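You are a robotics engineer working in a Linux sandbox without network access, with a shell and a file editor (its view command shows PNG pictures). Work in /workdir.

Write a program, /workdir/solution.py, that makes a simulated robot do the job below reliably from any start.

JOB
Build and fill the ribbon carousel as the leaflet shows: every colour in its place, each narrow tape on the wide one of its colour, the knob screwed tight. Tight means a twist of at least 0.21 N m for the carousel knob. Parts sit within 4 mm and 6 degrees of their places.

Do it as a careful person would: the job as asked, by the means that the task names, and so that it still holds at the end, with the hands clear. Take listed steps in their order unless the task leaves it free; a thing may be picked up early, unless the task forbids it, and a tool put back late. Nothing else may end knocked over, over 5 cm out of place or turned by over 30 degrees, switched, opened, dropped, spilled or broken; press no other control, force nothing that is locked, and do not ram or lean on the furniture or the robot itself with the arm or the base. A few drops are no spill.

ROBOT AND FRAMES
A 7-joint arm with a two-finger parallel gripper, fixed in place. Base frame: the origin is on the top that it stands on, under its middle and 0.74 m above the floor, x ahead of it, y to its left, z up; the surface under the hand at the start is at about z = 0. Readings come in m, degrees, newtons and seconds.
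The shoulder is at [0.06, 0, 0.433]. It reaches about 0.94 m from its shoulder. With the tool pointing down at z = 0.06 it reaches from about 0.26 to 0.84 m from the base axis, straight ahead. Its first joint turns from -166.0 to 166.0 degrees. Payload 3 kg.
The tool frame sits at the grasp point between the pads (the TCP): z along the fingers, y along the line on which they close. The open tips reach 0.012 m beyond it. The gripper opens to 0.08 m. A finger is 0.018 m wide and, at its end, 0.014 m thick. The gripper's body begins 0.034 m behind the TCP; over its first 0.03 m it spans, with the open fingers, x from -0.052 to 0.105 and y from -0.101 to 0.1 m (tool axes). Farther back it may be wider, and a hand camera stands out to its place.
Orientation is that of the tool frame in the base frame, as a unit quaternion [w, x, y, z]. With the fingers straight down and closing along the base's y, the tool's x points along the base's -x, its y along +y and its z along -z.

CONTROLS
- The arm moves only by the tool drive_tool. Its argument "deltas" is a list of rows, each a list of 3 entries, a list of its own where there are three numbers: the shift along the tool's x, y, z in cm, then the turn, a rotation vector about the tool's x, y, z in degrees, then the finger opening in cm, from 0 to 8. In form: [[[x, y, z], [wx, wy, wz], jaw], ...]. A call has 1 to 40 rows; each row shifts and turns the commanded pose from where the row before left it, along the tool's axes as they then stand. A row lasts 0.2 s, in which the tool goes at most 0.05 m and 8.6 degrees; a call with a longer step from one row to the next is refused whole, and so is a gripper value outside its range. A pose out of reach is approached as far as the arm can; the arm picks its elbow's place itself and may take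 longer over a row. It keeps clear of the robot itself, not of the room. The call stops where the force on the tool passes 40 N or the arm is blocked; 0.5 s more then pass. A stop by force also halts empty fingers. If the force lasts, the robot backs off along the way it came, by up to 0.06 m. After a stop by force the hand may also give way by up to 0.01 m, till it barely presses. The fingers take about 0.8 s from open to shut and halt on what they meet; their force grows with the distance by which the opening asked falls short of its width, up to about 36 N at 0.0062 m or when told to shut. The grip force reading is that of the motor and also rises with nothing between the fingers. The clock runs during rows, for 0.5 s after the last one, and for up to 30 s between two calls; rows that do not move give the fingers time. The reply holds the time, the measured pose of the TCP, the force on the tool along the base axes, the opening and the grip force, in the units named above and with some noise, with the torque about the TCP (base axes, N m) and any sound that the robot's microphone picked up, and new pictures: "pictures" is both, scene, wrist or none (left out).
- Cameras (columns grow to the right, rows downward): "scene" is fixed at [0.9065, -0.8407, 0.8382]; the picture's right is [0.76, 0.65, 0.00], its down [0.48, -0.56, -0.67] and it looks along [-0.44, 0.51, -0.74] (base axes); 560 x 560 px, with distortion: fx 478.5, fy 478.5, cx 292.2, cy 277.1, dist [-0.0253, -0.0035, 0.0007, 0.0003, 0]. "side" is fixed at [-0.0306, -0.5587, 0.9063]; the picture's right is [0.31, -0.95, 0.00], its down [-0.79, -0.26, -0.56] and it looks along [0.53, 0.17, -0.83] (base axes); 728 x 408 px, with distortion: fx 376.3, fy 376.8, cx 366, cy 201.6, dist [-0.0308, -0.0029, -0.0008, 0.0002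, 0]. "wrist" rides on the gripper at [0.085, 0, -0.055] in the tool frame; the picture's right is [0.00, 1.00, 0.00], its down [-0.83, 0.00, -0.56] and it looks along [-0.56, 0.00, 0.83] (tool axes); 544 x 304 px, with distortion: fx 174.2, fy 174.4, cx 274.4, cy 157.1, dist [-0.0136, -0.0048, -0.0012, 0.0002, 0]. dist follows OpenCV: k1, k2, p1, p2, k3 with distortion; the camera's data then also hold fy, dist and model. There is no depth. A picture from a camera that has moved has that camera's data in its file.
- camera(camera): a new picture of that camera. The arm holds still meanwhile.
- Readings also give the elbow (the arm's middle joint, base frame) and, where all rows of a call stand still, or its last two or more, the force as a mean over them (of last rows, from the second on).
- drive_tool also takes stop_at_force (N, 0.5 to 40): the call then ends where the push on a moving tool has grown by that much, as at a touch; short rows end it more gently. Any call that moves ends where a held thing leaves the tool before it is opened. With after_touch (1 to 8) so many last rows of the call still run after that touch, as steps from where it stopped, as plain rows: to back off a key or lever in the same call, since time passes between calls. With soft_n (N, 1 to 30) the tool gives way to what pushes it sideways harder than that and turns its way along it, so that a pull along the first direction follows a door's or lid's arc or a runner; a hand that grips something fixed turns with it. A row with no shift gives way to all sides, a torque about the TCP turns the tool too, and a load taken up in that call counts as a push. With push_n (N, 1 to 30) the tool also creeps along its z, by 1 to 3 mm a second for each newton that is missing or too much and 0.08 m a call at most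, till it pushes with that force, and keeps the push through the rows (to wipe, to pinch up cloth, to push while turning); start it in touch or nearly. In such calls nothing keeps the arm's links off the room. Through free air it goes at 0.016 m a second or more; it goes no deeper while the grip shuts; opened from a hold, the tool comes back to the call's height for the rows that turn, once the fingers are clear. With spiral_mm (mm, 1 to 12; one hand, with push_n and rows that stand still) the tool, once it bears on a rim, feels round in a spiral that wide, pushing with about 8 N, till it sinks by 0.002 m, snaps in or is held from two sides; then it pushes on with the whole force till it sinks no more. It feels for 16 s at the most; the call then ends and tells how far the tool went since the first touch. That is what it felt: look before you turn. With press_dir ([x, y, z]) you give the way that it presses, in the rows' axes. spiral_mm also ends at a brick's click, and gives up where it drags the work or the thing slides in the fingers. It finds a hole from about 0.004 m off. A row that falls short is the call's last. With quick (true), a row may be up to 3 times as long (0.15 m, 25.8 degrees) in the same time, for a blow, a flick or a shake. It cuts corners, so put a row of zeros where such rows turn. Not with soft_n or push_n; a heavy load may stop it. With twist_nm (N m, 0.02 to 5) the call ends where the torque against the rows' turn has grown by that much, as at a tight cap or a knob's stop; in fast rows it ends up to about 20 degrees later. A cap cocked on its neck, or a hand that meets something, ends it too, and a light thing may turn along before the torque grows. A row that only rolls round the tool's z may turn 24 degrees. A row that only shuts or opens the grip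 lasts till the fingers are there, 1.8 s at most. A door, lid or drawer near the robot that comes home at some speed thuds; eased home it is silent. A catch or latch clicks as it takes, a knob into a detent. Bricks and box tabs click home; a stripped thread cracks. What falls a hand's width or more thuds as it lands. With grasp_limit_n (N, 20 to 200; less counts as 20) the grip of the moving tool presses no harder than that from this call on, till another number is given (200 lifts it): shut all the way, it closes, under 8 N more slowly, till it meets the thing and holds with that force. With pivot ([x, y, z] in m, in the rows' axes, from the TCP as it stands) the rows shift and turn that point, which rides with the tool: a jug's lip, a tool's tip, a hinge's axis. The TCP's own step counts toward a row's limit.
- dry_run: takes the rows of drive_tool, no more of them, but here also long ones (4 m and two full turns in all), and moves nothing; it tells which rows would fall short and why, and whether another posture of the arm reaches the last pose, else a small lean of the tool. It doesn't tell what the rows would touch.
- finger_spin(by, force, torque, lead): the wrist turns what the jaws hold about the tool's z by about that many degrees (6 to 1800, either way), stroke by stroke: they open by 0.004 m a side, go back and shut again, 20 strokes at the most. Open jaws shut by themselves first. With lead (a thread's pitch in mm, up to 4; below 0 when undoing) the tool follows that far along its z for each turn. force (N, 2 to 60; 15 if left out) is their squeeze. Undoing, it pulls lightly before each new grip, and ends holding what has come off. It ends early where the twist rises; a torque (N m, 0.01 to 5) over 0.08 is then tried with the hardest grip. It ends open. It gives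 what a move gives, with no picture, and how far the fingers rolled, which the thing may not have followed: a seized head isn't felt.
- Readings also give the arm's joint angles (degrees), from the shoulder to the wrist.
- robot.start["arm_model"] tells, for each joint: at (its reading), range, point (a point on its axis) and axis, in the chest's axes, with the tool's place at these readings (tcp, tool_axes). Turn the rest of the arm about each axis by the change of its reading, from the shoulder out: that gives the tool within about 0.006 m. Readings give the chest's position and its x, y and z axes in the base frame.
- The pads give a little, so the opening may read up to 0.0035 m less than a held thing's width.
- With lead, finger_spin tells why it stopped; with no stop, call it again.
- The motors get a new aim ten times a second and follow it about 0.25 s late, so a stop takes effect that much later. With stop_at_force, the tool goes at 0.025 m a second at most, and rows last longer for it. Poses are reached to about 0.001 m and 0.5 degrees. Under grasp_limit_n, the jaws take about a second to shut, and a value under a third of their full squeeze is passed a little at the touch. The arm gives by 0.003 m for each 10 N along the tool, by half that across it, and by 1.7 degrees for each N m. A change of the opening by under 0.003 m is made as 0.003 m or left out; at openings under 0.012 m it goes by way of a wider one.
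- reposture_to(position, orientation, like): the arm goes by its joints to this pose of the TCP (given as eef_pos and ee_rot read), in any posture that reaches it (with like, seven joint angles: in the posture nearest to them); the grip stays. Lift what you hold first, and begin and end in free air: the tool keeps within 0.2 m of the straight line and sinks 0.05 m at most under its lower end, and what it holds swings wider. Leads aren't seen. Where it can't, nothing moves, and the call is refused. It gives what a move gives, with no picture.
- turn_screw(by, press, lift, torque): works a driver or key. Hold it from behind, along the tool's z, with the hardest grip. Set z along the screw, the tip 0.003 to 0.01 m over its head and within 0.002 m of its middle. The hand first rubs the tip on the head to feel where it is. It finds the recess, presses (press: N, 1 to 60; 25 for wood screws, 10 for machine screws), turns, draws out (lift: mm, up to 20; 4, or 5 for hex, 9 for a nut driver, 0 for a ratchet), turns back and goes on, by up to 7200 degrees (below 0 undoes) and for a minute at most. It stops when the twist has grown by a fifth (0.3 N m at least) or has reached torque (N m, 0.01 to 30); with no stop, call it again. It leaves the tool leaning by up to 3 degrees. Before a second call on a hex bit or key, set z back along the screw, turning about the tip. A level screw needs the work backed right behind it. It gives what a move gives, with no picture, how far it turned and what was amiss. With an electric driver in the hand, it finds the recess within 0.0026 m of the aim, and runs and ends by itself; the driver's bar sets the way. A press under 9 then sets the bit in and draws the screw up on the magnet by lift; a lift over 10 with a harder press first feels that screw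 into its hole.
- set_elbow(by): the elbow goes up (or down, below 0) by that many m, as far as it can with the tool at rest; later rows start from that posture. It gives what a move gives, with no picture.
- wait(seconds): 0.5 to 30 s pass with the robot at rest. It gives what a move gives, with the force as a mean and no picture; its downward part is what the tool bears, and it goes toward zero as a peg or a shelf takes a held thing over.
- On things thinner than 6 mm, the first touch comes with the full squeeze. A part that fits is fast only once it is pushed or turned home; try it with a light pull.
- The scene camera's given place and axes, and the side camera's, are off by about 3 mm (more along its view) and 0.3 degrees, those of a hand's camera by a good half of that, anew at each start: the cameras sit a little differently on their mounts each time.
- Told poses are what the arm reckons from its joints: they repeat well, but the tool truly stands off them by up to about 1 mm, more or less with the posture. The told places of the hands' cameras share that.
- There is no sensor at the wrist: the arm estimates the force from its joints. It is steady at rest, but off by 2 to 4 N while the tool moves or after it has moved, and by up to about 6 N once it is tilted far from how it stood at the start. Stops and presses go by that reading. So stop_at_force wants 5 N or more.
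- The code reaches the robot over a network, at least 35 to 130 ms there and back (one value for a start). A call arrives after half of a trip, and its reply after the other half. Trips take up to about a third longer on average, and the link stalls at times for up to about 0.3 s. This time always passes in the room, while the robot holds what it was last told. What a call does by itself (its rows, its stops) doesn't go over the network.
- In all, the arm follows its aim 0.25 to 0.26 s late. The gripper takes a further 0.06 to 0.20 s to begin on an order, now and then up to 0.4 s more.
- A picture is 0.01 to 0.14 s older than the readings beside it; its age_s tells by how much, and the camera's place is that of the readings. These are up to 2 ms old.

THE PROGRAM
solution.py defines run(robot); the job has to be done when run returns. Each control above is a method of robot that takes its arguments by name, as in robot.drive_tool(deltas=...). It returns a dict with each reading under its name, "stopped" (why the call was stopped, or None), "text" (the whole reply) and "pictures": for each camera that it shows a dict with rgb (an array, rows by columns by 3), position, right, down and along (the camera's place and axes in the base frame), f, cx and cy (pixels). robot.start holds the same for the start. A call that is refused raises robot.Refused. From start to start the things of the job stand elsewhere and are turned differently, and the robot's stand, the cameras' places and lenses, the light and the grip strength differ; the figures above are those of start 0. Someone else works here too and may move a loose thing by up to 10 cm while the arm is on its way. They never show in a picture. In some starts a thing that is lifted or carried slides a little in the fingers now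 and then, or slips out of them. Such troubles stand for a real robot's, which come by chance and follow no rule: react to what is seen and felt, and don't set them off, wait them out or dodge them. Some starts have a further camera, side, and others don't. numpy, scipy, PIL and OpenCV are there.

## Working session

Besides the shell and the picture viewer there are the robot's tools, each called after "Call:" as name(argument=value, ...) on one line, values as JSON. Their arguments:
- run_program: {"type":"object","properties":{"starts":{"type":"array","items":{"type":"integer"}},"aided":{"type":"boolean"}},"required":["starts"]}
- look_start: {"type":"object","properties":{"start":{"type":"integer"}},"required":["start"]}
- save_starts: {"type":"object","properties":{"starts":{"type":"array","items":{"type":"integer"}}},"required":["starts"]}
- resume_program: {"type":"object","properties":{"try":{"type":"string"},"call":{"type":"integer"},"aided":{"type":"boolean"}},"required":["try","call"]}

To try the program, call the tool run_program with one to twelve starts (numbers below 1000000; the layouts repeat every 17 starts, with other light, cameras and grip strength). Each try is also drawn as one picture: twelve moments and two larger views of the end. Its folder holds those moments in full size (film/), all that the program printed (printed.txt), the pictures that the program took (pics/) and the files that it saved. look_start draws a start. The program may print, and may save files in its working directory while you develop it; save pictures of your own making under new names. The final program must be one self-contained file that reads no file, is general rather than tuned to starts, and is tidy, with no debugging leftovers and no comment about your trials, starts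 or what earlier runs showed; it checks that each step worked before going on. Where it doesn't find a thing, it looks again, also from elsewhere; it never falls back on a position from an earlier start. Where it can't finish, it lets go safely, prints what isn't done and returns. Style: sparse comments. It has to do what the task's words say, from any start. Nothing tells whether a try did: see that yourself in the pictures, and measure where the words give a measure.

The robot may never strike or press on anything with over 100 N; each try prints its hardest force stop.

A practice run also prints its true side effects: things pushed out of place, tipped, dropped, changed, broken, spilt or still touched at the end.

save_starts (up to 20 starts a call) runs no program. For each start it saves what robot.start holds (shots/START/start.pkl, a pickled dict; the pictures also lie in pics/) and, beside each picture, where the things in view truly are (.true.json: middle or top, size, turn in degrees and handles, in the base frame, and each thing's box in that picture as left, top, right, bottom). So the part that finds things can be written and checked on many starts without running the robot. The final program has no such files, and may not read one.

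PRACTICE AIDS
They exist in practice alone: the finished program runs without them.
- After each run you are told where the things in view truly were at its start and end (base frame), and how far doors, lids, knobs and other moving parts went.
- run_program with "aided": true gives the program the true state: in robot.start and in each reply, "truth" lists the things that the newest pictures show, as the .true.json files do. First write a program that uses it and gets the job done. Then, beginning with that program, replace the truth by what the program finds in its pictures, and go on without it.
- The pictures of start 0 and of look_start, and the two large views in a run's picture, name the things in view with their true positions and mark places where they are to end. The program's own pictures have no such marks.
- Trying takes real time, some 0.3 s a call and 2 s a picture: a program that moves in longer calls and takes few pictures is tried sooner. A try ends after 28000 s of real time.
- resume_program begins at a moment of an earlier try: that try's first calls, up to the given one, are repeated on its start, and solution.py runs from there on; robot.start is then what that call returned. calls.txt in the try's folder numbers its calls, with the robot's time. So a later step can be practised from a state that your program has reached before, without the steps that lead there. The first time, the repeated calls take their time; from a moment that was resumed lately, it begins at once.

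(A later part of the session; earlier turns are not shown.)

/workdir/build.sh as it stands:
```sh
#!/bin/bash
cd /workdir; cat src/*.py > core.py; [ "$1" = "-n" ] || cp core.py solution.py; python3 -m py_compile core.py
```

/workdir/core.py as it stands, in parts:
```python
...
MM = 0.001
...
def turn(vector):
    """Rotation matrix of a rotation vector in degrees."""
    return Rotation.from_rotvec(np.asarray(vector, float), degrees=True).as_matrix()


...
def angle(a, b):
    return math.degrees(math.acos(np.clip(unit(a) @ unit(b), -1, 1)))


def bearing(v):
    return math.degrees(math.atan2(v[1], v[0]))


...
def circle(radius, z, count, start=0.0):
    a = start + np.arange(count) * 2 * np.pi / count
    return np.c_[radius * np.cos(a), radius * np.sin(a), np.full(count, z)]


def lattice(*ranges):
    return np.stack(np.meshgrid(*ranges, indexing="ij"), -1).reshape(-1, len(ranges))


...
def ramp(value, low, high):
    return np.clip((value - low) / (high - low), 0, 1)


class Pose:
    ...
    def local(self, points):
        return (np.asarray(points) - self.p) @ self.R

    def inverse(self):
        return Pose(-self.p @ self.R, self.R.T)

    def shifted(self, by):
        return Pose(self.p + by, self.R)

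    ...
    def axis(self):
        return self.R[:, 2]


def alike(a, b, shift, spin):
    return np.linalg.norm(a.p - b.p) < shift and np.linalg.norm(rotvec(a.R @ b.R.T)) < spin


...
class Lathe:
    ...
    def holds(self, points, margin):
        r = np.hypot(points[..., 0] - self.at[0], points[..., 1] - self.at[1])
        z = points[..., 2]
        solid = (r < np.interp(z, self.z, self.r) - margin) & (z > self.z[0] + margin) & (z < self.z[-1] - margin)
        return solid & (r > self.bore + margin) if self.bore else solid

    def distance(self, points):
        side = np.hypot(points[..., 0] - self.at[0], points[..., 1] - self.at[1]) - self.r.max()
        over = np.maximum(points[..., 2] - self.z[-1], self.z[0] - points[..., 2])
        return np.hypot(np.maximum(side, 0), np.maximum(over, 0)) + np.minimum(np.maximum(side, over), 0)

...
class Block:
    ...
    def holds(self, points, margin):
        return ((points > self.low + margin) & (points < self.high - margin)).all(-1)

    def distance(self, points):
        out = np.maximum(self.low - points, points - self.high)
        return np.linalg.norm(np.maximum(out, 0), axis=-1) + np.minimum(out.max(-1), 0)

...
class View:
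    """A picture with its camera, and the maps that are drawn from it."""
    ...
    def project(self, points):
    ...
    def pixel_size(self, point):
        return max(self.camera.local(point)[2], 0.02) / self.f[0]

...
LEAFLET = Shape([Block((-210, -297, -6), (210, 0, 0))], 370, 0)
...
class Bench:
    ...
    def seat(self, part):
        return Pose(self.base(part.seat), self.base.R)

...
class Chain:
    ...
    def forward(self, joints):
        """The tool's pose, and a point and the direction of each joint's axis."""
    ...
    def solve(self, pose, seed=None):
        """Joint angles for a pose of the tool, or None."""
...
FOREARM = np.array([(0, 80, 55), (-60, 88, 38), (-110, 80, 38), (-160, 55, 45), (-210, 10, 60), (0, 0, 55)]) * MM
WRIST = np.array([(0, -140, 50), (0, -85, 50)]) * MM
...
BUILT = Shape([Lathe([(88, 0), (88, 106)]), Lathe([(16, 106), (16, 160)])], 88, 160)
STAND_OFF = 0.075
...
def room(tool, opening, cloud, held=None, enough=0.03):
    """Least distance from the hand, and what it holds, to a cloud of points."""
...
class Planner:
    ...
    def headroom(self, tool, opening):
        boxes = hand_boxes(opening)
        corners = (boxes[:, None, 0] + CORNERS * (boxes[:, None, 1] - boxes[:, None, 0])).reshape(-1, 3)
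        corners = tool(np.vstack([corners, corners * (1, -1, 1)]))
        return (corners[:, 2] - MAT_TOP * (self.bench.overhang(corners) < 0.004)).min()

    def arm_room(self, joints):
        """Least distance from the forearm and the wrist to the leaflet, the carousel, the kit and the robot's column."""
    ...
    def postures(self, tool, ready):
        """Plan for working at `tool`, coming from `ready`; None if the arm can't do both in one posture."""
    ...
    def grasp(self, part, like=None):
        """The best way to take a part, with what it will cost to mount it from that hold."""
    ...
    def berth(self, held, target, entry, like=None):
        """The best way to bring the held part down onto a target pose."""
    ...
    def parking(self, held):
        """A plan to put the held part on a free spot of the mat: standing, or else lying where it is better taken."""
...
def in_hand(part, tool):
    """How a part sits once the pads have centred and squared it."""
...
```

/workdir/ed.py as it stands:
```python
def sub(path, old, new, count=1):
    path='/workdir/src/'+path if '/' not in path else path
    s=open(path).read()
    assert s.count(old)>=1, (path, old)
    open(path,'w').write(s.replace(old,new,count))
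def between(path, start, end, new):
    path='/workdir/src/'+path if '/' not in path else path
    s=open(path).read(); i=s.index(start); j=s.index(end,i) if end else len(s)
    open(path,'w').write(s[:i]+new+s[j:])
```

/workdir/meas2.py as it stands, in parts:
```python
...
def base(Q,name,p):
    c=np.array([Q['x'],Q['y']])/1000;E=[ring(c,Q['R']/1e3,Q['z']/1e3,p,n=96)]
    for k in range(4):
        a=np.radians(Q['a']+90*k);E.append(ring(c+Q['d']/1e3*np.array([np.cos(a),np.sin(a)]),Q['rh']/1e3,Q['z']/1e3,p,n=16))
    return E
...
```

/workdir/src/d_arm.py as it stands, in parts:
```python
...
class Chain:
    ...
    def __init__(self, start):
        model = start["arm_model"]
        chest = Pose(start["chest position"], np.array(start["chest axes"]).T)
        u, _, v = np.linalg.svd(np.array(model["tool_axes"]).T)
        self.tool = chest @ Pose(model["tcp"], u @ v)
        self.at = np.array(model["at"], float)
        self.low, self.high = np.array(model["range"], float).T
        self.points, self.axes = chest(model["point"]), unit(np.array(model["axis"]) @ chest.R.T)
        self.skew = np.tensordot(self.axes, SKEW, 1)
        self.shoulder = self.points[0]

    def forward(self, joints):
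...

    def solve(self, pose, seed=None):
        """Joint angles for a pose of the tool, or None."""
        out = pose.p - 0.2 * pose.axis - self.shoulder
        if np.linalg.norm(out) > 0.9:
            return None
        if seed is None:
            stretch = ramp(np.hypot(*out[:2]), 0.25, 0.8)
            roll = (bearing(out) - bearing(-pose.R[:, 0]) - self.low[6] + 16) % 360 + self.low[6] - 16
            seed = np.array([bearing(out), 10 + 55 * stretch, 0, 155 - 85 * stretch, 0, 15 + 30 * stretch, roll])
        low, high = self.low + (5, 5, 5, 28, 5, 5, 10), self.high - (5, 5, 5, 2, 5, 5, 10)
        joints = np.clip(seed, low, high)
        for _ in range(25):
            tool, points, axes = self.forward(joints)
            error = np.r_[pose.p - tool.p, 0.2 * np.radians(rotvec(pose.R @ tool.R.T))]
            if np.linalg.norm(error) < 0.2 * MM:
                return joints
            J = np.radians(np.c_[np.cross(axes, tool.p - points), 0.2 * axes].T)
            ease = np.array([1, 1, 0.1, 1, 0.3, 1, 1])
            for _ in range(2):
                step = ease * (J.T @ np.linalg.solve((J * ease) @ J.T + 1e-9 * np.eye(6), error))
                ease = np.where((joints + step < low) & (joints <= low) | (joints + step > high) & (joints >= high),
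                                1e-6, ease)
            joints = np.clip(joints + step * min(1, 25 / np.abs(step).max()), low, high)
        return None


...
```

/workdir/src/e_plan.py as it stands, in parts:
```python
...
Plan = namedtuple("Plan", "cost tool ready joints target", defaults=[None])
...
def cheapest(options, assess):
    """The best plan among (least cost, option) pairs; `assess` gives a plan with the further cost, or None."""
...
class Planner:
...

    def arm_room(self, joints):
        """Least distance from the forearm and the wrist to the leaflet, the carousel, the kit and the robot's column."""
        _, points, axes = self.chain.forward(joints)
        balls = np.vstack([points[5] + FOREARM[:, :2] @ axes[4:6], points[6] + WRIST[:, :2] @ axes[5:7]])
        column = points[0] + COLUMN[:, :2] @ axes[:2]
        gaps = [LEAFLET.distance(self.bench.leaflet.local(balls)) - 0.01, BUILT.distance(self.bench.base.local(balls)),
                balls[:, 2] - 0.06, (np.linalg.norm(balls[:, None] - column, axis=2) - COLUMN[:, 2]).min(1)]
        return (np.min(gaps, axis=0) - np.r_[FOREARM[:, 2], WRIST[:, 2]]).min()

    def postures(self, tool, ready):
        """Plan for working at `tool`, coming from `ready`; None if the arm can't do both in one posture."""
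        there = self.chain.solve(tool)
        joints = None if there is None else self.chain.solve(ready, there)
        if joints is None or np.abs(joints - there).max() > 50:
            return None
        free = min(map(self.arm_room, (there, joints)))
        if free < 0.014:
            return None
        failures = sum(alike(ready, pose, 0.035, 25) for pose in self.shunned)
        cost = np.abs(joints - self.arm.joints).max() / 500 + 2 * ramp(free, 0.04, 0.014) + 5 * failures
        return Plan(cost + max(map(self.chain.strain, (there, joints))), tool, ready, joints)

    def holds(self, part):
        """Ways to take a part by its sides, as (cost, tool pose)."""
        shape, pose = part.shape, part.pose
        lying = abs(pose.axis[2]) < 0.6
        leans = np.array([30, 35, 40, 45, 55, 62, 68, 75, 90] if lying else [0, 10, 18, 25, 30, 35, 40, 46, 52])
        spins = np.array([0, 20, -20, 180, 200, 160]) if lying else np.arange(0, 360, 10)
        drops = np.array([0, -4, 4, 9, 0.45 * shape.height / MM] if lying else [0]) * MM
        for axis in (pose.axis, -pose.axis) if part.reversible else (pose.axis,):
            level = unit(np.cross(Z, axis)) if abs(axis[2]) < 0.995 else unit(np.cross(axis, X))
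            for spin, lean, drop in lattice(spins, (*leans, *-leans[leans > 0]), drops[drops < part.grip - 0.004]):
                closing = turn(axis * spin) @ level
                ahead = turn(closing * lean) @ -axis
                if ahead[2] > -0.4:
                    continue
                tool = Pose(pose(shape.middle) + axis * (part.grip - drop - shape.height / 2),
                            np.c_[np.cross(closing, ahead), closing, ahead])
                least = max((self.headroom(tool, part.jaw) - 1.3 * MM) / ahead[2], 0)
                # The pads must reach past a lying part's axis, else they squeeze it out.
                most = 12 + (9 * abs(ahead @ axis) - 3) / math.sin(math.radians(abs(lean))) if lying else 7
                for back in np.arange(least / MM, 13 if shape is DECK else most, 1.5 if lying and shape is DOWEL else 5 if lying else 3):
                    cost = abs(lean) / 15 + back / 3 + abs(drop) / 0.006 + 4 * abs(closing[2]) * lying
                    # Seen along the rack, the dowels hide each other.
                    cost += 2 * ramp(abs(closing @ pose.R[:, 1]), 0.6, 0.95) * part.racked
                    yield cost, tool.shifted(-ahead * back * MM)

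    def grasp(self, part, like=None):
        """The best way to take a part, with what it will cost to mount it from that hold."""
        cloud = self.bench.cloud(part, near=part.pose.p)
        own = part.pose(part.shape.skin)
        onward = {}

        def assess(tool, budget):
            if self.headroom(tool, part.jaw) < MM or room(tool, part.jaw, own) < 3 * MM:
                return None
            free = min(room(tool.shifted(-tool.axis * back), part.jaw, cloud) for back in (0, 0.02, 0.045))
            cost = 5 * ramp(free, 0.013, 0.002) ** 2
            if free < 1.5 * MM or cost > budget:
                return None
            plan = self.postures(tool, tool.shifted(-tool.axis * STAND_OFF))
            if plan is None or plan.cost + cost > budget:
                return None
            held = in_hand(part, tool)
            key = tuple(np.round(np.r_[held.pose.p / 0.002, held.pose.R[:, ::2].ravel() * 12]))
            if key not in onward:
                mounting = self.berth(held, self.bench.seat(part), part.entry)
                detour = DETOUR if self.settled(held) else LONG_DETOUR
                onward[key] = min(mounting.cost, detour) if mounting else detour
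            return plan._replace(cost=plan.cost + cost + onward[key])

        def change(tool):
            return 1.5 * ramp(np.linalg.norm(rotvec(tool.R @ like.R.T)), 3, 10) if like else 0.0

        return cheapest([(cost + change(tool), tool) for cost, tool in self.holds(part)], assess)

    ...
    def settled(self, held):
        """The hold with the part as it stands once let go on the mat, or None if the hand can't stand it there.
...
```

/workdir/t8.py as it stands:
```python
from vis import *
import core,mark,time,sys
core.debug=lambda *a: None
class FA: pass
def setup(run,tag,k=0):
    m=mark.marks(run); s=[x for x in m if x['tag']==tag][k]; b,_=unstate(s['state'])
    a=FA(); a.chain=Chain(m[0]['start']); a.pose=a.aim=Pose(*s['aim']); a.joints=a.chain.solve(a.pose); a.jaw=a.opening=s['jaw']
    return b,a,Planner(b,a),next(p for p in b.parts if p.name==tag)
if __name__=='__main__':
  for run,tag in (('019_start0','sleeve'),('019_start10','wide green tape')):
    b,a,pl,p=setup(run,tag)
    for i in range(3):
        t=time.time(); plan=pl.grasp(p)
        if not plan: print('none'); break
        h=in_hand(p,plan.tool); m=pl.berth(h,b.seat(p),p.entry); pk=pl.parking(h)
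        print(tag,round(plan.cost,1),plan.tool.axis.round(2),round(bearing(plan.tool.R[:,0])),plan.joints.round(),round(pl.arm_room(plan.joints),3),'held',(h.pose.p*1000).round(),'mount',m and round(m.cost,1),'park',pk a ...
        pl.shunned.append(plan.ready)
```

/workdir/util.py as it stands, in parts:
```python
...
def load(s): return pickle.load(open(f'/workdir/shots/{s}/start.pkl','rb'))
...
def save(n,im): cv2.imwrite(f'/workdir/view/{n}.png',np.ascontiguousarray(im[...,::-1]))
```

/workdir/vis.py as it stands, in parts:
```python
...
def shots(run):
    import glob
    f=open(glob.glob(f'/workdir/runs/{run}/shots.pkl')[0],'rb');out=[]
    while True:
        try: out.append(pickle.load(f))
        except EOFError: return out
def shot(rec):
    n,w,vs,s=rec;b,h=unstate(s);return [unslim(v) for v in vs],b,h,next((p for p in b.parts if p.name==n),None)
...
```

```bash
cd /workdir && cat > t13.py <<'E'
# plan every part of recorded layouts in order
from t8 import *
for run in sys.argv[1:]:
    b,a,pl,p=setup(run,'dowel 1'); out=[]; t=time.time()
    for p in b.parts:
        if p.pose:
            plan=pl.grasp(p)
            if not plan: out.append(f'{p.name} NONE')
            else:
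                h=in_hand(p,plan.tool); m=pl.berth(h,b.seat(p),p.entry); p.pose=None
                if not m:
                    pk=pl.parking(h); out.append(f'{p.name} {plan.cost:.0f} slant{angle(h.pose.axis,-Z):.0f} park {pk and round(pk.cost,1)}')
                elif plan.cost>6: out.append(f'{p.name} {plan.cost:.0f}')
        else: out.append(f'{p.name} unseen')
        p.mounted,p.racked=True,False
    print(run,f'{time.time()-t:.0f}s','; '.join(out))
E
(python3 t13.py 023_start33 023_start30 023_start18 023_start32 023_start19 022_start3 021_start6 021_start8 > /tmp/o1 2>&1 &  python3 t13.py 021_start10 021_start11 021_start12 019_start0 019_start4 019_start9 > /tmp/o2 2>&1; wait); cat /tmp/o1 /tmp/o2
```

```text
023_start33 32s wide green tape 8; narrow blue tape 7
023_start30 43s purple spool 7; wide yellow tape 7; narrow green tape 7
023_start18 38s knob 8 slant18 park 0.6
023_start32 38s 
023_start19 41s purple spool 10 slant25 park 2.0; narrow blue tape 6
022_start3 34s 
021_start6 41s narrow green tape 7
021_start8 43s 
021_start10 32s wide green tape 6
021_start11 31s narrow blue tape 6
021_start12 26s 
019_start0 41s wide green tape 7; narrow yellow tape 6; narrow blue tape NONE; sleeve 27 slant90 park 0.0
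019_start4 35s 
019_start9 35s wide yellow tape 6
```

```bash
cd /workdir && grep -A4 '== narrow blue' runs/019_start0/log.txt | cut -c1-200; cat > /tmp/a.py <<'E'
from t8 import *
b,a,pl,_=setup('019_start0','dowel 1')
for p in b.parts:
    if p.name=='narrow blue tape': break
    p.mounted,p.racked=True,False
print(p.pose.p,p.pose.axis,np.linalg.norm((p.pose.p-a.chain.shoulder)[:2]),b.mat.local(p.pose.p))
print([(q.name,round(np.linalg.norm(q.pose.p-p.pose.p),3)) for q in b.parts if q.pose and not q.mounted])
import collections; c=collections.Counter()
cloud=b.cloud(p,near=p.pose.p); own=p.pose(p.shape.skin)
for cost,tool in pl.holds(p):
    if pl.headroom(tool,p.jaw)<MM: c['head']+=1
    elif room(tool,p.jaw,own)<3*MM: c['own']+=1
    elif min(room(tool.shifted(-tool.axis * back), p.jaw, cloud) for back in (0, 0.02, 0.045))<1.5*MM: c['cloud']+=1
    elif a.chain.solve(tool) is None: c['ik']+=1
    elif pl.postures(tool,tool.shifted(-tool.axis*STAND_OFF)) is None: c['post']+=1
    else: c['ok']+=1
print(c)
E
python3 /tmp/a.py
```

```text
== narrow blue tape call 267 t 423.6
 grasp narrow blue tape 8.443 [0.37, -0.21, -0.91] -14.824
route 2 [[0.629, -0.375, 0.143], [0.826, -0.248, 0.093]] [-14.0, 68.0, -5.0, 71.0, -4.0, 17.0, -175.0]
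  spot narrow blue tape 0.897 [-0.05, 1.47, 0.4] [0.852, -0.2636, 0.0061] 15.91
 grasp narrow blue tape 8.191 [0.37, -0.22, -0.9] -17.561
[ 0.85210159 -0.26509363  0.00565577] [0.28475386 0.00934051 0.95855516] 0.8352523904411256 [ 0.38896104  0.05545658 -0.00334423]
[('narrow blue tape', np.float64(0.0)), ('narrow pink tape', np.float64(0.588)), ('sleeve', np.float64(0.424)), ('knob', np.float64(0.536))]
Counter({'ik': 437, 'post': 14, 'head': 7, 'cloud': 1})
```

```bash
cd /workdir && grep -A14 '== narrow blue' runs/019_start0/log.txt | tail -9 | cut -c1-200; cat >> /tmp/a.py <<'E'
print(a.chain.low,a.chain.high)
for cost,tool in pl.holds(p):
    j=a.chain.solve(tool)
    if j is not None:
        r=a.chain.solve(tool.shifted(-tool.axis*STAND_OFF),j)
        print(round(cost,1),tool.axis.round(2),round(bearing(tool.R[:,0])),j.round(),r is not None and np.abs(r-j).max().round(),round(pl.arm_room(j),3),round(pl.headroom(tool,p.jaw),4))
E
python3 /tmp/a.py | tail -24
```

```text
  force 35.4
  closed 0.043 0.044 [-8.43, -0.0, 16.93]
 berth 2.605 -120.096
route 2 [[0.423, -0.281, 0.211], [0.423, -0.281, 0.151]] [-5.0, 25.0, -23.0, 138.0, -57.0, 36.0, -35.0]
  held 0.765 [-0.9213, -0.1726, 0.1035] [-0.0, -0.71, -0.0]
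  base 0.651 [0.07, -0.62, 0.0] 0.38
  gap [0.37, -0.19, 1.73] 0.0
  base 0.639 [0.04, -0.24, 0.0] 0.147
  after 0.927 [0.22, 0.15, 1.64] 0.087
[ 0.85210159 -0.26509363  0.00565577] [0.28475386 0.00934051 0.95855516] 0.8352523904411256 [ 0.38896104  0.05545658 -0.00334423]
[('narrow blue tape', np.float64(0.0)), ('narrow pink tape', np.float64(0.588)), ('sleeve', np.float64(0.424)), ('knob', np.float64(0.536))]
Counter({'ik': 437, 'post': 14, 'head': 7, 'cloud': 1})
[-164.  -99. -164.    6. -164.  -33. -209.] [164.  99. 164. 174. 164. 179. 119.]
5.1 [ 0.35 -0.45 -0.82] -30 [ -11.   92.  -14.   36.  -21.   28. -137.] 35.0 -0.06 0.0013
5.7 [ 0.42 -0.49 -0.76] -28 [  -9.   90.  -20.   44.  -26.   18. -127.] 31.0 -0.056 0.0013
4.4 [ 0.41 -0.35 -0.84] -22 [ -13.   90.  -10.   41.  -14.   21. -154.] 33.0 -0.053 0.0013
5.4 [ 0.41 -0.35 -0.84] -22 [ -13.   89.  -10.   44.  -15.   19. -153.] 32.0 -0.052 0.0038
4.9 [ 0.49 -0.38 -0.78] -21 [ -11.   90.  -15.   46.  -17.   11. -147.] 32.0 -0.055 0.0013
4.8 [ 0.37 -0.21 -0.91] -15 [ -17.   92.   -3.   34.   -5.   29. -176.] 37.0 -0.037 0.004
4.3 [ 0.46 -0.23 -0.86] -14 [ -16.   89.   -4.   43.   -6.   17. -175.] 33.0 -0.046 0.0013
5.3 [ 0.46 -0.23 -0.86] -14 [ -16.   88.   -4.   45.   -6.   16. -174.] 32.0 -0.046 0.0039
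4.9 [ 0.54 -0.25 -0.8 ] -13 [ -16.   89.   -6.   48.   -5.    7. -173.] 33.0 -0.055 0.0013
3.1 [ 0.48 -0.11 -0.87] -6 [ -19.   92.    2.   38.    4.   21. -196.] 37.0 -0.032 0.002
4.1 [ 0.48 -0.11 -0.87] -6 [ -20.   90.    2.   41.    4.   19. -197.] 34.0 -0.031 -0.0001
5.1 [ 0.48 -0.11 -0.87] -6 [ -20.   88.    3.   44.    4.   18. -197.] 32.0 -0.03 0.0018
3.5 [ 0.57 -0.12 -0.81] -6 [ -21.   91.    6.   43.    3.   10. -199.] 35.0 -0.041 0.0018
4.5 [ 0.57 -0.12 -0.81] -6 [ -22.   89.    7.   46.    2.    9. -199.] 33.0 -0.04 0.0043
5.5 [ 0.57 -0.12 -0.81] -6 [ -22.   88.    7.   48.    2.    8. -199.] 32.0 -0.039 0.002
4.8 [ 0.37 -0.21 -0.91] 165 [-17.  92.  -3.  34.  -5.  29.   4.] 37.0 -0.037 0.004
```

```bash
cd /workdir && cat > /tmp/b.py <<'E'
from t8 import *
b,a,pl,_=setup('019_start0','dowel 1')
joints=np.array([-17,92,-3,34,-5,29,-176.])
_, points, axes = a.chain.forward(joints)
balls = np.vstack([points[5] + FOREARM[:, :2] @ axes[4:6], points[6] + WRIST[:, :2] @ axes[5:7]])
np.set_printoptions(suppress=True,precision=3,linewidth=150)
print(points); print(balls.T)
print(LEAFLET.distance(b.leaflet.local(balls)), BUILT.distance(b.base.local(balls)))
print(b.leaflet(np.array([[-.21,0,0],[.21,0,0],[.21,-.297,0],[-.21,-.297,0]])), b.base.p)
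E
python3 /tmp/b.py; python3 -c "
import cv2
im=cv2.imread('/workdir/start0/pics/000_scene.png'); cv2.imwrite('/workdir/view/b.png',im[130:480,60:560])"
```

```text
[[ 0.06  -0.     0.433]
 [ 0.06  -0.     0.433]
 [ 0.362 -0.092  0.422]
 [ 0.358 -0.096  0.34 ]
 [ 0.699 -0.208  0.181]
 [ 0.699 -0.208  0.181]
 [ 0.819 -0.245  0.121]]
[[ 0.718  0.674  0.634  0.59   0.541  0.699  0.765  0.786]
 [-0.131 -0.107 -0.102 -0.113 -0.143 -0.208 -0.216 -0.228]
 [ 0.171  0.205  0.236  0.268  0.303  0.181  0.247  0.198]]
[0.032 0.028 0.039 0.065 0.11  0.106 0.15  0.148] [0.241 0.234 0.228 0.221 0.218 0.189 0.27  0.265]
[[ 0.3   -0.027  0.265]
 [ 0.719 -0.047  0.265]
 [ 0.713 -0.182  0.   ]
 [ 0.293 -0.162  0.   ]] [ 0.46  -0.323  0.009]
```

View /workdir/view/b.png

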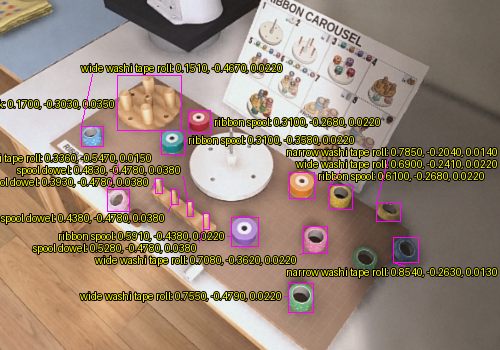

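```bash
cd /workdir && cat t7.py | head -30; sed -n '268,276p' runs/019_start0/calls.txt | cut -c1-200; ls runs/019_start0 runs/019_start0/film; grep -n 'FOREARM\|WRIST =' src/e_plan.py | head -3
```

```text
from vis import *
import core
def balls(chain,q):
    _,P,A=chain.forward(np.array(q,float))
    fore=[(P[5]+A[4]*a*MM+A[5]*b*MM,r*MM) for a,b,r in ((0,80,55),(-60,88,38),(-110,80,38),(-160,55,45),(-210,10,60),(-270,0,60),(0,0,55))]
    fore+=[(P[6]+A[6]*a*MM,r*MM) for a,r in ((-140,50),(-85,50),(-30,48))]
    body=[(P[0]+Z*z*MM,r*MM) for z,r in ((-260,70),(-200,62),(-140,62),(-80,62))]+[(P[1]+A[1]*a*MM,.063) for a in (-65,0,65)]+[(P[1]+A[2]*a*MM,.062) for a in (80,140,200)]
    return fore,body
if __name__=='__main__':
    ims=[]
    for s in (0,10):
        st=util.load(s); c=Chain(st)
        if 0: print(c.points.round(3),c.axes.round(2),c.low,c.high)
        for cam in ('scene','side'):
            if cam not in st['pictures']: continue
            v=View(st['pictures'][cam]); im=np.uint8(v.rgb).copy()
            f,b=balls(c,st['joint angles'])
            for (p,r),col in [(x,(0,255,0)) for x in f]+[(x,(255,0,0)) for x in b]:
                u=v.project(p); cv2.circle(im,(int(u[0]),int(u[1])),int(r/v.pixel_size(p)),col,1)
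            ims.append(cv2.copyMakeBorder(im,0,max(0,560-im.shape[0]),0,0,0)[:560])
    util.save('b',np.hstack(ims))
    c=Chain(util.load(0)); vs,b,h,p=shot(shots('019_start0')[-3]); cloud=b.cloud()
    for q in ([-21,61,-28,93,-37,11,-86],[-22,63,-27,90,-36,11,-87],[-16,63,-32,93,-41,10,-77],[-17,64,-32,93,-40,10,-78],[-10,67,-39,94,-46,10,-66]):
        f,_=balls(c,q); print(q,'cloud',[int((np.linalg.norm(cloud-p,axis=1).min()-r)*1000) for p,r in f])
    c=Chain(util.load(10))
    for q in ([-29,14,18,174,-58,16,-153],[-26,18,13,172,-64,15,-147],[25,19,-25,172,-80,7,-76],[-79,15,0,169,0,-4,31],[-28,14,1,162,11,28,2]):
        f,bd=balls(c,q); D=np.array([[np.linalg.norm(p-o)-r-s for o,s in bd] for p,r in f]); tool=c.forward(np.array(q,float))[0]
        print(q,(D.min(1)*1000).astype(int),(D.min(0)*1000).astype(int),'hand',[int(1000*(room(tool,.058,o[None],enough=.2)-s)) for o,s in bd[:5]])
268 426.6 s drive_tool
269 429.0 s reposture_to
270 430.6 s reposture_to
271 430.6 s camera
272 434.7 s drive_tool
273 434.8 s camera
274 436.7 s drive_tool
275 438.9 s drive_tool
276 440.4 s drive_tool
runs/019_start0:
calls.txt
film
film.png
log.txt
marks.pkl
pics
printed.txt
shots.pkl
solution.py

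runs/019_start0/film:
00_0s.png
01_40s.png
02_61s.png
03_85s.png
04_114s.png
05_148s.png
06_184s.png
07_231s.png
08_287s.png
09_357s.png
10_440s.png
11_523s.png
12:FOREARM = np.array([(0, 80, 55), (-60, 88, 38), (-110, 80, 38), (-160, 55, 45), (-210, 10, 60), (0, 0, 55)]) * MM
13:WRIST = np.array([(0, -140, 50), (0, -85, 50)]) * MM
75:        balls = np.vstack([points[5] + FOREARM[:, :2] @ axes[4:6], points[6] + WRIST[:, :2] @ axes[5:7]])
```

```bash
cd /workdir && cat > /tmp/b.py <<'E'
from t8 import *
import t7
b,a,pl,_=setup('019_start0','dowel 1')
im=cv2.imread('runs/019_start0/film/10_440s.png')[...,::-1].copy(); print(im.shape)
st=util.load(0); v=View(st['pictures']['scene']); k=im.shape[0]/560
f,bd=t7.balls(a.chain,[-14,68,-5,71,-4,17,-175])
im2=im.copy()
for p,r in f:
    u=v.project(p)*k; cv2.circle(im2,(int(u[0]),int(u[1])),int(k*r/v.pixel_size(p)),(0,255,0),1)
for q in b.leaflet(np.array([[-.21,0,0],[.21,0,0],[.21,-.297,0],[-.21,-.297,0]])):
    u=v.project(q)*k; cv2.circle(im2,(int(u[0]),int(u[1])),3,(255,0,0),-1)
util.save('b',cv2.resize(np.hstack([im,im2]),None,fx=520/im.shape[0],fy=520/im.shape[0]))
E
python3 /tmp/b.py
```

```text
(400, 640, 3)
```

View /workdir/view/b.png

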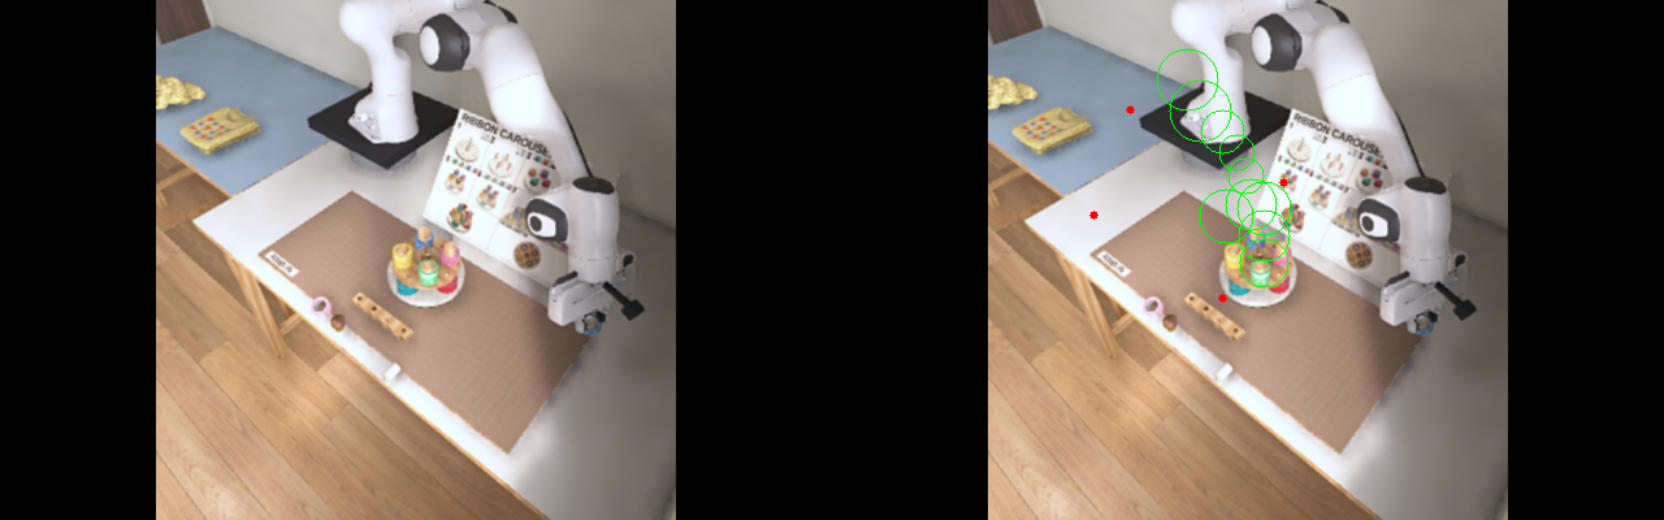

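```bash
cd /workdir && cat > /tmp/b.py <<'E'
from t8 import *
from scipy.optimize import minimize
b,a,pl,_=setup('019_start0','dowel 1')
p=next(p for p in b.parts if p.name=='narrow blue tape'); c=a.chain
m=p.pose(p.shape.middle); np.set_printoptions(suppress=True,precision=3,linewidth=150)
def clear(q):
    _, points, axes = c.forward(q)
    balls = np.vstack([points[5] + FOREARM[:, :2] @ axes[4:6], points[6] + WRIST[:, :2] @ axes[5:7]])
    return LEAFLET.distance(b.leaflet.local(balls))-np.r_[FOREARM[:, 2], WRIST[:, 2]]
rng=np.random.default_rng(1)
for skew in (0.0,10,20):
  res=[]
  for k in range(14):
    q0=np.array([-17,88,rng.uniform(-80,80),45,rng.uniform(-80,80),20,rng.choice([-190,-100,0,80])])
    def tool(q): return c.forward(q)[0]
    cons=[dict(type='eq',fun=lambda x:(tool(x[:7]).local(m)[:2])*100),
      dict(type='ineq',fun=lambda x:np.r_[(0.013-tool(x[:7]).local(m)[2])*100,(pl.headroom(tool(x[:7]),p.jaw)-.0013)*100,
         (math.sin(math.radians(skew+.5))-np.array([1,-1])*(tool(x[:7]).R[:,1]@p.pose.axis))*10,(-tool(x[:7]).axis@p.pose.axis-math.cos(math.radians(52)))*10,(clear(x[:7])-x[7]/100)*100])]
    r=minimize(lambda x:-x[7],np.r_[q0,-3],constraints=cons,bounds=[*zip(c.low+(5,5,5,28,5,5,6),c.high-5),(-9,9)],method='SLSQP',options=dict(maxiter=200))
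    if r.success: res.append((round(r.x[7]*10),r.x[:7].round(),tool(r.x[:7]).axis.round(2),round(bearing(tool(r.x[:7]).R[:,0]))))
  for x in sorted(res,key=lambda x:-x[0])[:5]: print(skew,*x)
E
python3 /tmp/b.py
```

```text
0.0 29 [-20.  92.   2.  34.  23.  33. -46.] [ 0.45  0.09 -0.89] -173
0.0 23 [-24.  92.  10.  34.   8.  32. -37.] [ 0.43  0.06 -0.9 ] -175
0.0 0 [ -38.   94.   37.   45.  -86.   22. -138.] [ 0.54 -0.27 -0.8 ] -15
0.0 0 [ -38.   94.   37.   45.  -86.   22. -138.] [ 0.54 -0.27 -0.8 ] -15
0.0 0 [ -38.   94.   37.   45.  -86.   22. -139.] [ 0.54 -0.27 -0.8 ] -14
10 66 [-16.  93. -14.  34.  62.  37. 108.] [ 0.55  0.21 -0.81] 12
10 66 [-17.  92. -11.  34.  59.  36. 109.] [ 0.55  0.21 -0.81] 12
10 66 [-16.  93. -14.  34.  62.  37. 108.] [ 0.55  0.21 -0.81] 12
10 29 [-17.  92.  -7.  34.  35.  34. -47.] [ 0.45  0.08 -0.89] -174
10 0 [ -20.   90.    2.   39.    8.   28. -203.] [ 0.41 -0.04 -0.91] -3
20 66 [-16.  93. -14.  34.  62.  37. 108.] [ 0.55  0.21 -0.81] 12
20 66 [-16.  93. -14.  34.  62.  37. 108.] [ 0.55  0.21 -0.81] 12
20 0 [ -38.   94.   37.   45.  -86.   22. -143.] [ 0.54 -0.27 -0.8 ] -8
20 0 [ -38.   94.   37.   45.  -86.   22. -136.] [ 0.54 -0.27 -0.8 ] -17
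20 -3 [ -33.   90.   25.   46.  -33.   19. -188.] [ 0.5  -0.07 -0.86] -1
```

```bash
cd /workdir && python3 - <<'E'
from ed import *
sub('d_arm.py','''    def solve(self, pose, seed=None):
        """Joint angles for a pose of the tool, or None."""''','''    def solve(self, pose, seed=None, twist=0):
        """Joint angles for a pose of the tool, or None. Without a seed, the forearm starts out twisted as given."""''')
sub('d_arm.py','''            roll = (bearing(out) - bearing(-pose.R[:, 0]) - self.low[6] + 16) % 360 + self.low[6] - 16
            seed = np.array([bearing(out), 10 + 55 * stretch, 0, 155 - 85 * stretch, 0, 15 + 30 * stretch, roll])''','''            roll = (bearing(out) - bearing(-pose.R[:, 0]) - 0.6 * twist - self.low[6] + 16) % 360 + self.low[6] - 16
            seed = np.array([bearing(out), 10 + 55 * stretch, 0, 155 - 85 * stretch, twist, 15 + 30 * stretch, roll])''')
between('e_plan.py','    def postures(self, tool, ready):','    def holds(self, part):','''    def postures(self, tool, ready, twists=(0,)):
        """Plan for working at `tool`, coming from `ready`; None if the arm can't do both in one posture."""
        for twist in twists:
            there = self.chain.solve(tool, twist=twist)
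            joints = None if there is None else self.chain.solve(ready, there)
            if joints is None or np.abs(joints - there).max() > 50:
                continue
            free = min(map(self.arm_room, (there, joints)))
            if free > 0.014:
                failures = sum(alike(ready, pose, 0.035, 25) for pose in self.shunned)
                cost = np.abs(joints - self.arm.joints).max() / 500 + 2 * ramp(free, 0.04, 0.014) + 5 * failures
                return Plan(cost + max(map(self.chain.strain, (there, joints))), tool, ready, joints)
        return None

''')
sub('e_plan.py','''    def holds(self, part):
        """Ways to take a part by its sides, as (cost, tool pose)."""''','''    def holds(self, part, skews):
        """Ways to take a part by its sides, as (cost, tool pose); the pads stand askew to them by the angles given."""''')
sub('e_plan.py','''            for spin, lean, drop in lattice(spins, (*leans, *-leans[leans > 0]), drops[drops < part.grip - 0.004]):
                closing = turn(axis * spin) @ level
                ahead = turn(closing * lean) @ -axis
''','''            for spin, lean, drop, skew in lattice(spins, (*leans, *-leans[leans > 0]), drops[drops < part.grip - 0.004], skews):
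                closing = turn(axis * spin) @ level
                ahead = turn(closing * lean) @ -axis
                closing, ahead = np.array([closing, ahead]) @ turn(np.cross(closing, ahead) * skew).T
''')
sub('e_plan.py','''    def grasp(self, part, like=None):
        """The best way to take a part, with what it will cost to mount it from that hold."""''','''    def grasp(self, part, like=None, awkward=False):
        """The best way to take a part, with what it will cost to mount it from that hold; awkward ways come last."""''')
sub('e_plan.py','''plan = self.postures(tool, tool.shifted(-tool.axis * STAND_OFF))''','''plan = self.postures(tool, tool.shifted(-tool.axis * STAND_OFF), (0, 60, -60) if awkward else (0,))''')
sub('e_plan.py','''        return cheapest([(cost + change(tool), tool) for cost, tool in self.holds(part)], assess)''','''        holds = self.holds(part, (0, 7, -7) if awkward else (0,))
        plan = cheapest([(cost + change(tool), tool) for cost, tool in holds], assess)
        return plan if plan or awkward else self.grasp(part, like, awkward=True)''')
sub('e_plan.py','abs(drop) / 0.006 + 4','abs(drop) / 0.006 + abs(skew) / 5 + 4')
E
./build.sh -n; cat > /tmp/b.py <<'E'
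from t8 import *
b,a,pl,_=setup('019_start0','dowel 1')
for p in b.parts:
    if p.name=='narrow blue tape': break
    p.mounted,p.racked=True,False
P=p.pose; rng=np.random.default_rng(0)
for k in range(5):
    p.pose=Pose(P.p+rng.normal(0,.002,3)*(1,1,0)*(k>0),turn(rng.normal(0,1.5,3)*(k>0))@P.R)
    t=time.time(); plan=pl.grasp(p)
    if not plan: print('none',time.time()-t); continue
    h=in_hand(p,plan.tool); m=pl.berth(h,b.seat(p),p.entry); there=a.chain.solve(plan.tool,plan.joints)
    print(round(plan.cost,1),plan.tool.axis.round(2),round(bearing(plan.tool.R[:,0])),plan.joints.round(),there is not None and there.round(),'held',(h.pose.p*1000).round(),'mount',m and round(m.cost,1),round(time.time()-t,1))
E
python3 /tmp/b.py
```

```text
none 15.413909435272217
none 15.624328851699829
11.0 [ 0.56  0.19 -0.8 ] 13 [-21.  68.   0.  69.  60.  26.  93.] [-19.  90.  -3.  38.  51.  31. 108.] held [-11.   0.  15.] mount 3.9 13.7
none 16.67454957962036
none 15.750720024108887
```

```bash
cd /workdir && python3 - <<'E'
from ed import *
sub('d_arm.py','''        self.shoulder = self.points[0]
''','''        self.shoulder, elbow, self.wrist = self.points[1], self.points[3], self.tool.local(self.points[5])
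        self.reach = np.linalg.norm(elbow - self.shoulder) + np.linalg.norm(self.points[5] - elbow)
''')
sub('d_arm.py','''        out = pose.p - 0.2 * pose.axis - self.shoulder
        if np.linalg.norm(out) > 0.9:
            return None
''','''        out = pose(Z * self.wrist[2]) - self.shoulder
        along, across = out @ pose.axis, np.linalg.norm(np.cross(out, pose.axis))
        if math.hypot(along, across - np.hypot(*self.wrist[:2])) > self.reach - MM:
            return None
''')
sub('d_arm.py','self.low + (5, 5, 5, 28, 5, 5, 10), self.high - (5, 5, 5, 2, 5, 5, 10)','self.low + (5, 5, 5, 28, 5, 5, 7), self.high - (5, 5, 5, 2, 5, 5, 7)')
sub('e_plan.py','''    def holds(self, part, skews):
        """Ways to take a part by its sides, as (cost, tool pose); the pads stand askew to them by the angles given."""''','''    def holds(self, part, awkward):
        """Ways to take a part by its sides, as (cost, tool pose). The awkward ones are many more, and askew."""''')
sub('e_plan.py','''        for axis in (pose.axis, -pose.axis) if part.reversible else (pose.axis,):
''','''        ways = lattice(spins, (*leans, *-leans[leans > 0]), drops[drops < part.grip - 0.004], [0])
        if awkward:
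            ways = np.repeat(ways, 2 if lying else 6, 0)
            ways += np.random.default_rng(0).uniform(-1, 1, ways.shape) * (5, 3, 0, 11)
        for axis in (pose.axis, -pose.axis) if part.reversible else (pose.axis,):
''')
sub('e_plan.py','''in lattice(spins, (*leans, *-leans[leans > 0]), drops[drops < part.grip - 0.004], skews):''','in ways:')
sub('e_plan.py','''        holds = self.holds(part, (0, 7, -7) if awkward else (0,))
        plan = cheapest([(cost + change(tool), tool) for cost, tool in holds], assess)''','''        plan = cheapest([(cost + change(tool), tool) for cost, tool in self.holds(part, awkward)], assess)''')
E
./build.sh -n; python3 -c "
from t8 import *
b,a,pl,_=setup('019_start0','dowel 1'); c=a.chain; print(c.wrist,c.reach,c.shoulder,c.points[0])"; python3 /tmp/b.py
```

```text
[ 0.08794348  0.00413534 -0.20698283] 0.7194506091422594 [ 6.00e-02 -1.00e-04  4.33e-01] [ 6.00e-02 -1.00e-04  4.33e-01]
none 4.2068352699279785
12.5 [ 0.6   0.13 -0.79] 9 [-20.  68.   1.  70.  64.  20.  94.] [-17.  91.  -4.  37.  52.  26. 112.] held [-11.   0.  14.] mount 3.9 4.0
none 3.318218231201172
13.5 [ 0.61  0.07 -0.79] 6 [-13.  69.  -8.  70.  77.  20.  91.] [-13.  92. -13.  38.  63.  25. 112.] held [-11.  -0.  11.] mount 4.4 4.0
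12.6 [ 0.6   0.11 -0.79] 7 [-15.  68.  -6.  69.  72.  22.  93.] [-14.  91. -10.  37.  60.  27. 112.] held [-11.   0.  14.] mount 3.9 4.2
```

```bash
cd /workdir && cat > /tmp/c.py <<'E'
from t8 import *
b,a,pl,_=setup('019_start0','dowel 1'); c=a.chain
p=next(p for p in b.parts if p.name=='narrow blue tape')
out=[]
for cost,tool in pl.holds(p,True):
    o=tool(Z*c.wrist[2])-c.shoulder; slack=c.reach-math.hypot(o@tool.axis,np.linalg.norm(np.cross(o,tool.axis))-.088)
    if slack<.001 or pl.headroom(tool,p.jaw)<MM or tool.axis[1]<-.05: continue
    js=[c.solve(tool,twist=t) for t in (0,60,-60,90)]
    out.append((round(tool.axis[1],2),round(tool.axis[0],2),round(bearing(tool.R[:,0])),round(slack*1000),[None if j is None else round(pl.arm_room(j)*1000) for j in js]))
print(len(out))
for x in sorted(out)[-22:]: print(*x)
E
python3 /tmp/c.py
```

```text
33
-0.02 0.58 -3 9 [-18, None, -17, None]
-0.02 0.58 -3 11 [-17, None, -15, None]
-0.01 0.5 5 1 [None, None, None, None]
-0.01 0.5 5 4 [None, None, None, None]
-0.01 0.5 5 6 [-5, None, -5, None]
-0.0 0.44 -177 1 [None, None, None, None]
0.0 0.49 -1 3 [-6, None, -6, None]
0.0 0.49 -1 5 [-5, None, -4, None]
0.01 0.53 -7 3 [None, None, None, None]
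0.01 0.53 -7 5 [-8, None, -8, None]
0.01 0.53 -7 7 [-7, None, -6, None]
0.01 0.59 4 6 [None, None, None, None]
0.01 0.59 4 9 [None, None, None, None]
0.01 0.59 4 11 [None, None, None, None]
0.02 0.57 -5 5 [None, None, None, None]
0.02 0.57 -5 7 [-8, None, -8, None]
0.02 0.57 -5 9 [-7, None, -7, None]
0.03 0.47 2 2 [None, None, None, None]
0.05 0.6 2 5 [None, None, None, None]
0.05 0.6 2 8 [None, None, None, None]
0.05 0.6 2 10 [None, None, None, None]
0.1 0.49 9 2 [None, None, None, None]
```

```bash
cd /workdir && python3 - <<'E'
from ed import *
sub('d_arm.py','''    def solve(self, pose, seed=None, twist=0):
        """Joint angles for a pose of the tool, or None. Without a seed, the forearm starts out twisted as given."""''','''    def solve(self, pose, seed=None):
        """Joint angles for a pose of the tool, or None."""''')
sub('d_arm.py',' - 0.6 * twist','')
sub('d_arm.py','155 - 85 * stretch, twist,','155 - 85 * stretch, 0,')
between('e_plan.py','    def postures(self, tool, ready,','    def holds(self, part,','''    def postures(self, tool, ready, awkward=False):
        """Plan for working at `tool`, coming from `ready`; None if the arm can't do both in one posture."""
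        there = self.chain.solve(tool)
        joints = None if there is None else self.chain.solve(ready, there)
        if joints is None or np.abs(joints - there).max() > 50:
            return None
        free = min(self.arm_room(posture, awkward) for posture in (there, joints))
        if free < 0.014:
            return None
        failures = sum(alike(ready, pose, 0.035, 25) for pose in self.shunned)
        cost = np.abs(joints - self.arm.joints).max() / 500 + 2 * ramp(free, 0.04, 0.014) + 5 * failures
        return Plan(cost + max(map(self.chain.strain, (there, joints))), tool, ready, joints)

''')
sub('e_plan.py','(0, 60, -60) if awkward else (0,))','awkward)')
sub('e_plan.py','''    def arm_room(self, joints):
        """Least distance from the forearm and the wrist to the leaflet, the carousel, the kit and the robot's column."""''','''    def arm_room(self, joints, awkward=False):
        """Least distance from the forearm and the wrist to the leaflet, the carousel, the kit and the robot's column.
        For an awkward reach, the margin to the leaflet is given up."""''')
sub('e_plan.py','''        gaps = [LEAFLET.distance(self.bench.leaflet.local(balls)) - 0.01, BUILT.distance(self.bench.base.local(balls)),
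                balls[:, 2] - 0.06, (np''','''        gaps = [LEAFLET.distance(self.bench.leaflet.local(balls)) + (0.014 if awkward else -0.01),
                BUILT.distance(self.bench.base.local(balls)), balls[:, 2] - 0.06,
                (np''')
sub('e_plan.py','2 if lying else 6, 0)','2 if lying else 12, 0)')
E
./build.sh -n; sed -i 's/range(5)/range(10)/; s/,round(time.time()-t,1))$/,round(pl.arm_room(there)*1000+10),round(time.time()-t,1))/' /tmp/b.py; python3 /tmp/b.py
```

```text
11.7 [ 0.44 -0.03 -0.9 ] 0 [ -31.   69.   15.   72.  -10.   16. -199.] [ -25.   93.   15.   35.   -9.   28. -202.] held [-10.  -0.  16.] mount 3.1 2 5.3
13.4 [ 0.49  0.01 -0.87] -8 [ -30.   69.   15.   72.    1.   13. -202.] [ -25.   94.   15.   34.   -1.   26. -201.] held [-10.   0.  13.] mount 3.6 2 5.4
9.4 [ 0.43  0.03 -0.9 ] -176 [-25.  67.   8.  71.  14.  19. -40.] [-22.  90.   6.  38.  11.  29. -36.] held [ 9. -0. 17.] mount 2.6 15 6.3
10.4 [ 0.46  0.04 -0.89] 178 [-26.  68.   9.  71.  16.  18. -37.] [-22.  92.   7.  34.  12.  30. -32.] held [10. -0. 17.] mount 2.6 14 5.4
13.4 [ 0.49 -0.01 -0.87] -10 [ -29.   69.   13.   73.    3.   12. -201.] [ -23.   93.   12.   35.    2.   25. -200.] held [-10.   0.  13.] mount 3.6 0 5.0
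11.2 [ 0.44  0.01 -0.9 ] 1 [ -38.   71.   24.   70.  -23.   19. -195.] [ -29.   94.   25.   35.  -19.   30. -202.] held [-10.  -0.  16.] mount 3.1 12 5.2
11.3 [ 0.52  0.   -0.85] -1 [ -38.   70.   22.   76.  -19.    9. -196.] [ -31.   91.   24.   44.  -16.   19. -202.] held [-10.  -0.  16.] mount 3.2 4 6.0
none 4.222907781600952
13.7 [ 0.48  0.01 -0.88] -8 [ -29.   69.   14.   72.    1.   14. -202.] [ -24.   93.   13.   34.    1.   27. -201.] held [-10.   0.  16.] mount 3.2 3 4.8
9.9 [ 0.43  0.03 -0.9 ] 179 [-25.  68.   8.  70.  14.  20. -36.] [-22.  92.   6.  34.  10.  31. -31.] held [ 9. -0. 16.] mount 2.9 15 5.7
```

```bash
cd /workdir && sed -i 's/(0.014 if awkward else -0.01)/(0.02 if awkward else -0.01)/' src/e_plan.py && ./build.sh -n && cat > /tmp/c.py <<'E'
from t8 import *
r=shots('023_start30'); rec=[x for x in r if x[0]=='wide yellow tape'][-1]
_,a,pl,_=setup('023_start30','dowel 1'); vs,b,h,p=shot(rec); pl.bench=b
plan=pl.grasp(p); h=in_hand(p,plan.tool); p.pose=None
print(plan.cost,h.pose.p*1000,angle(h.pose.axis,-Z)); s=pl.settled(h); print(s and (s.pose.p*1000,angle(s.pose.axis,-Z)))
for lean in (0,3,6,9):
    foot=.022; slant=h.pose.axis; edge, R = X * foot * np.sign(slant[0]), turn(Y * lean * np.sign(slant[0]))
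    hh=h.pose @ Pose(edge - R @ edge, R); print(lean,angle(hh.axis,-Z),pl.headroom(b.mat @ hh.inverse(), p.width))
E
python3 /tmp/c.py
```

```text
7.475914190523059 [-8.          0.         17.33176961] 30.000000000143675
None
0 30.000000000143675 0.0038674479329691043
3 27.000000000170097 0.00291826472471491
6 24.000000000202583 0.001961082755696366
9 21.000000000243766 0.0009985255951576472
```

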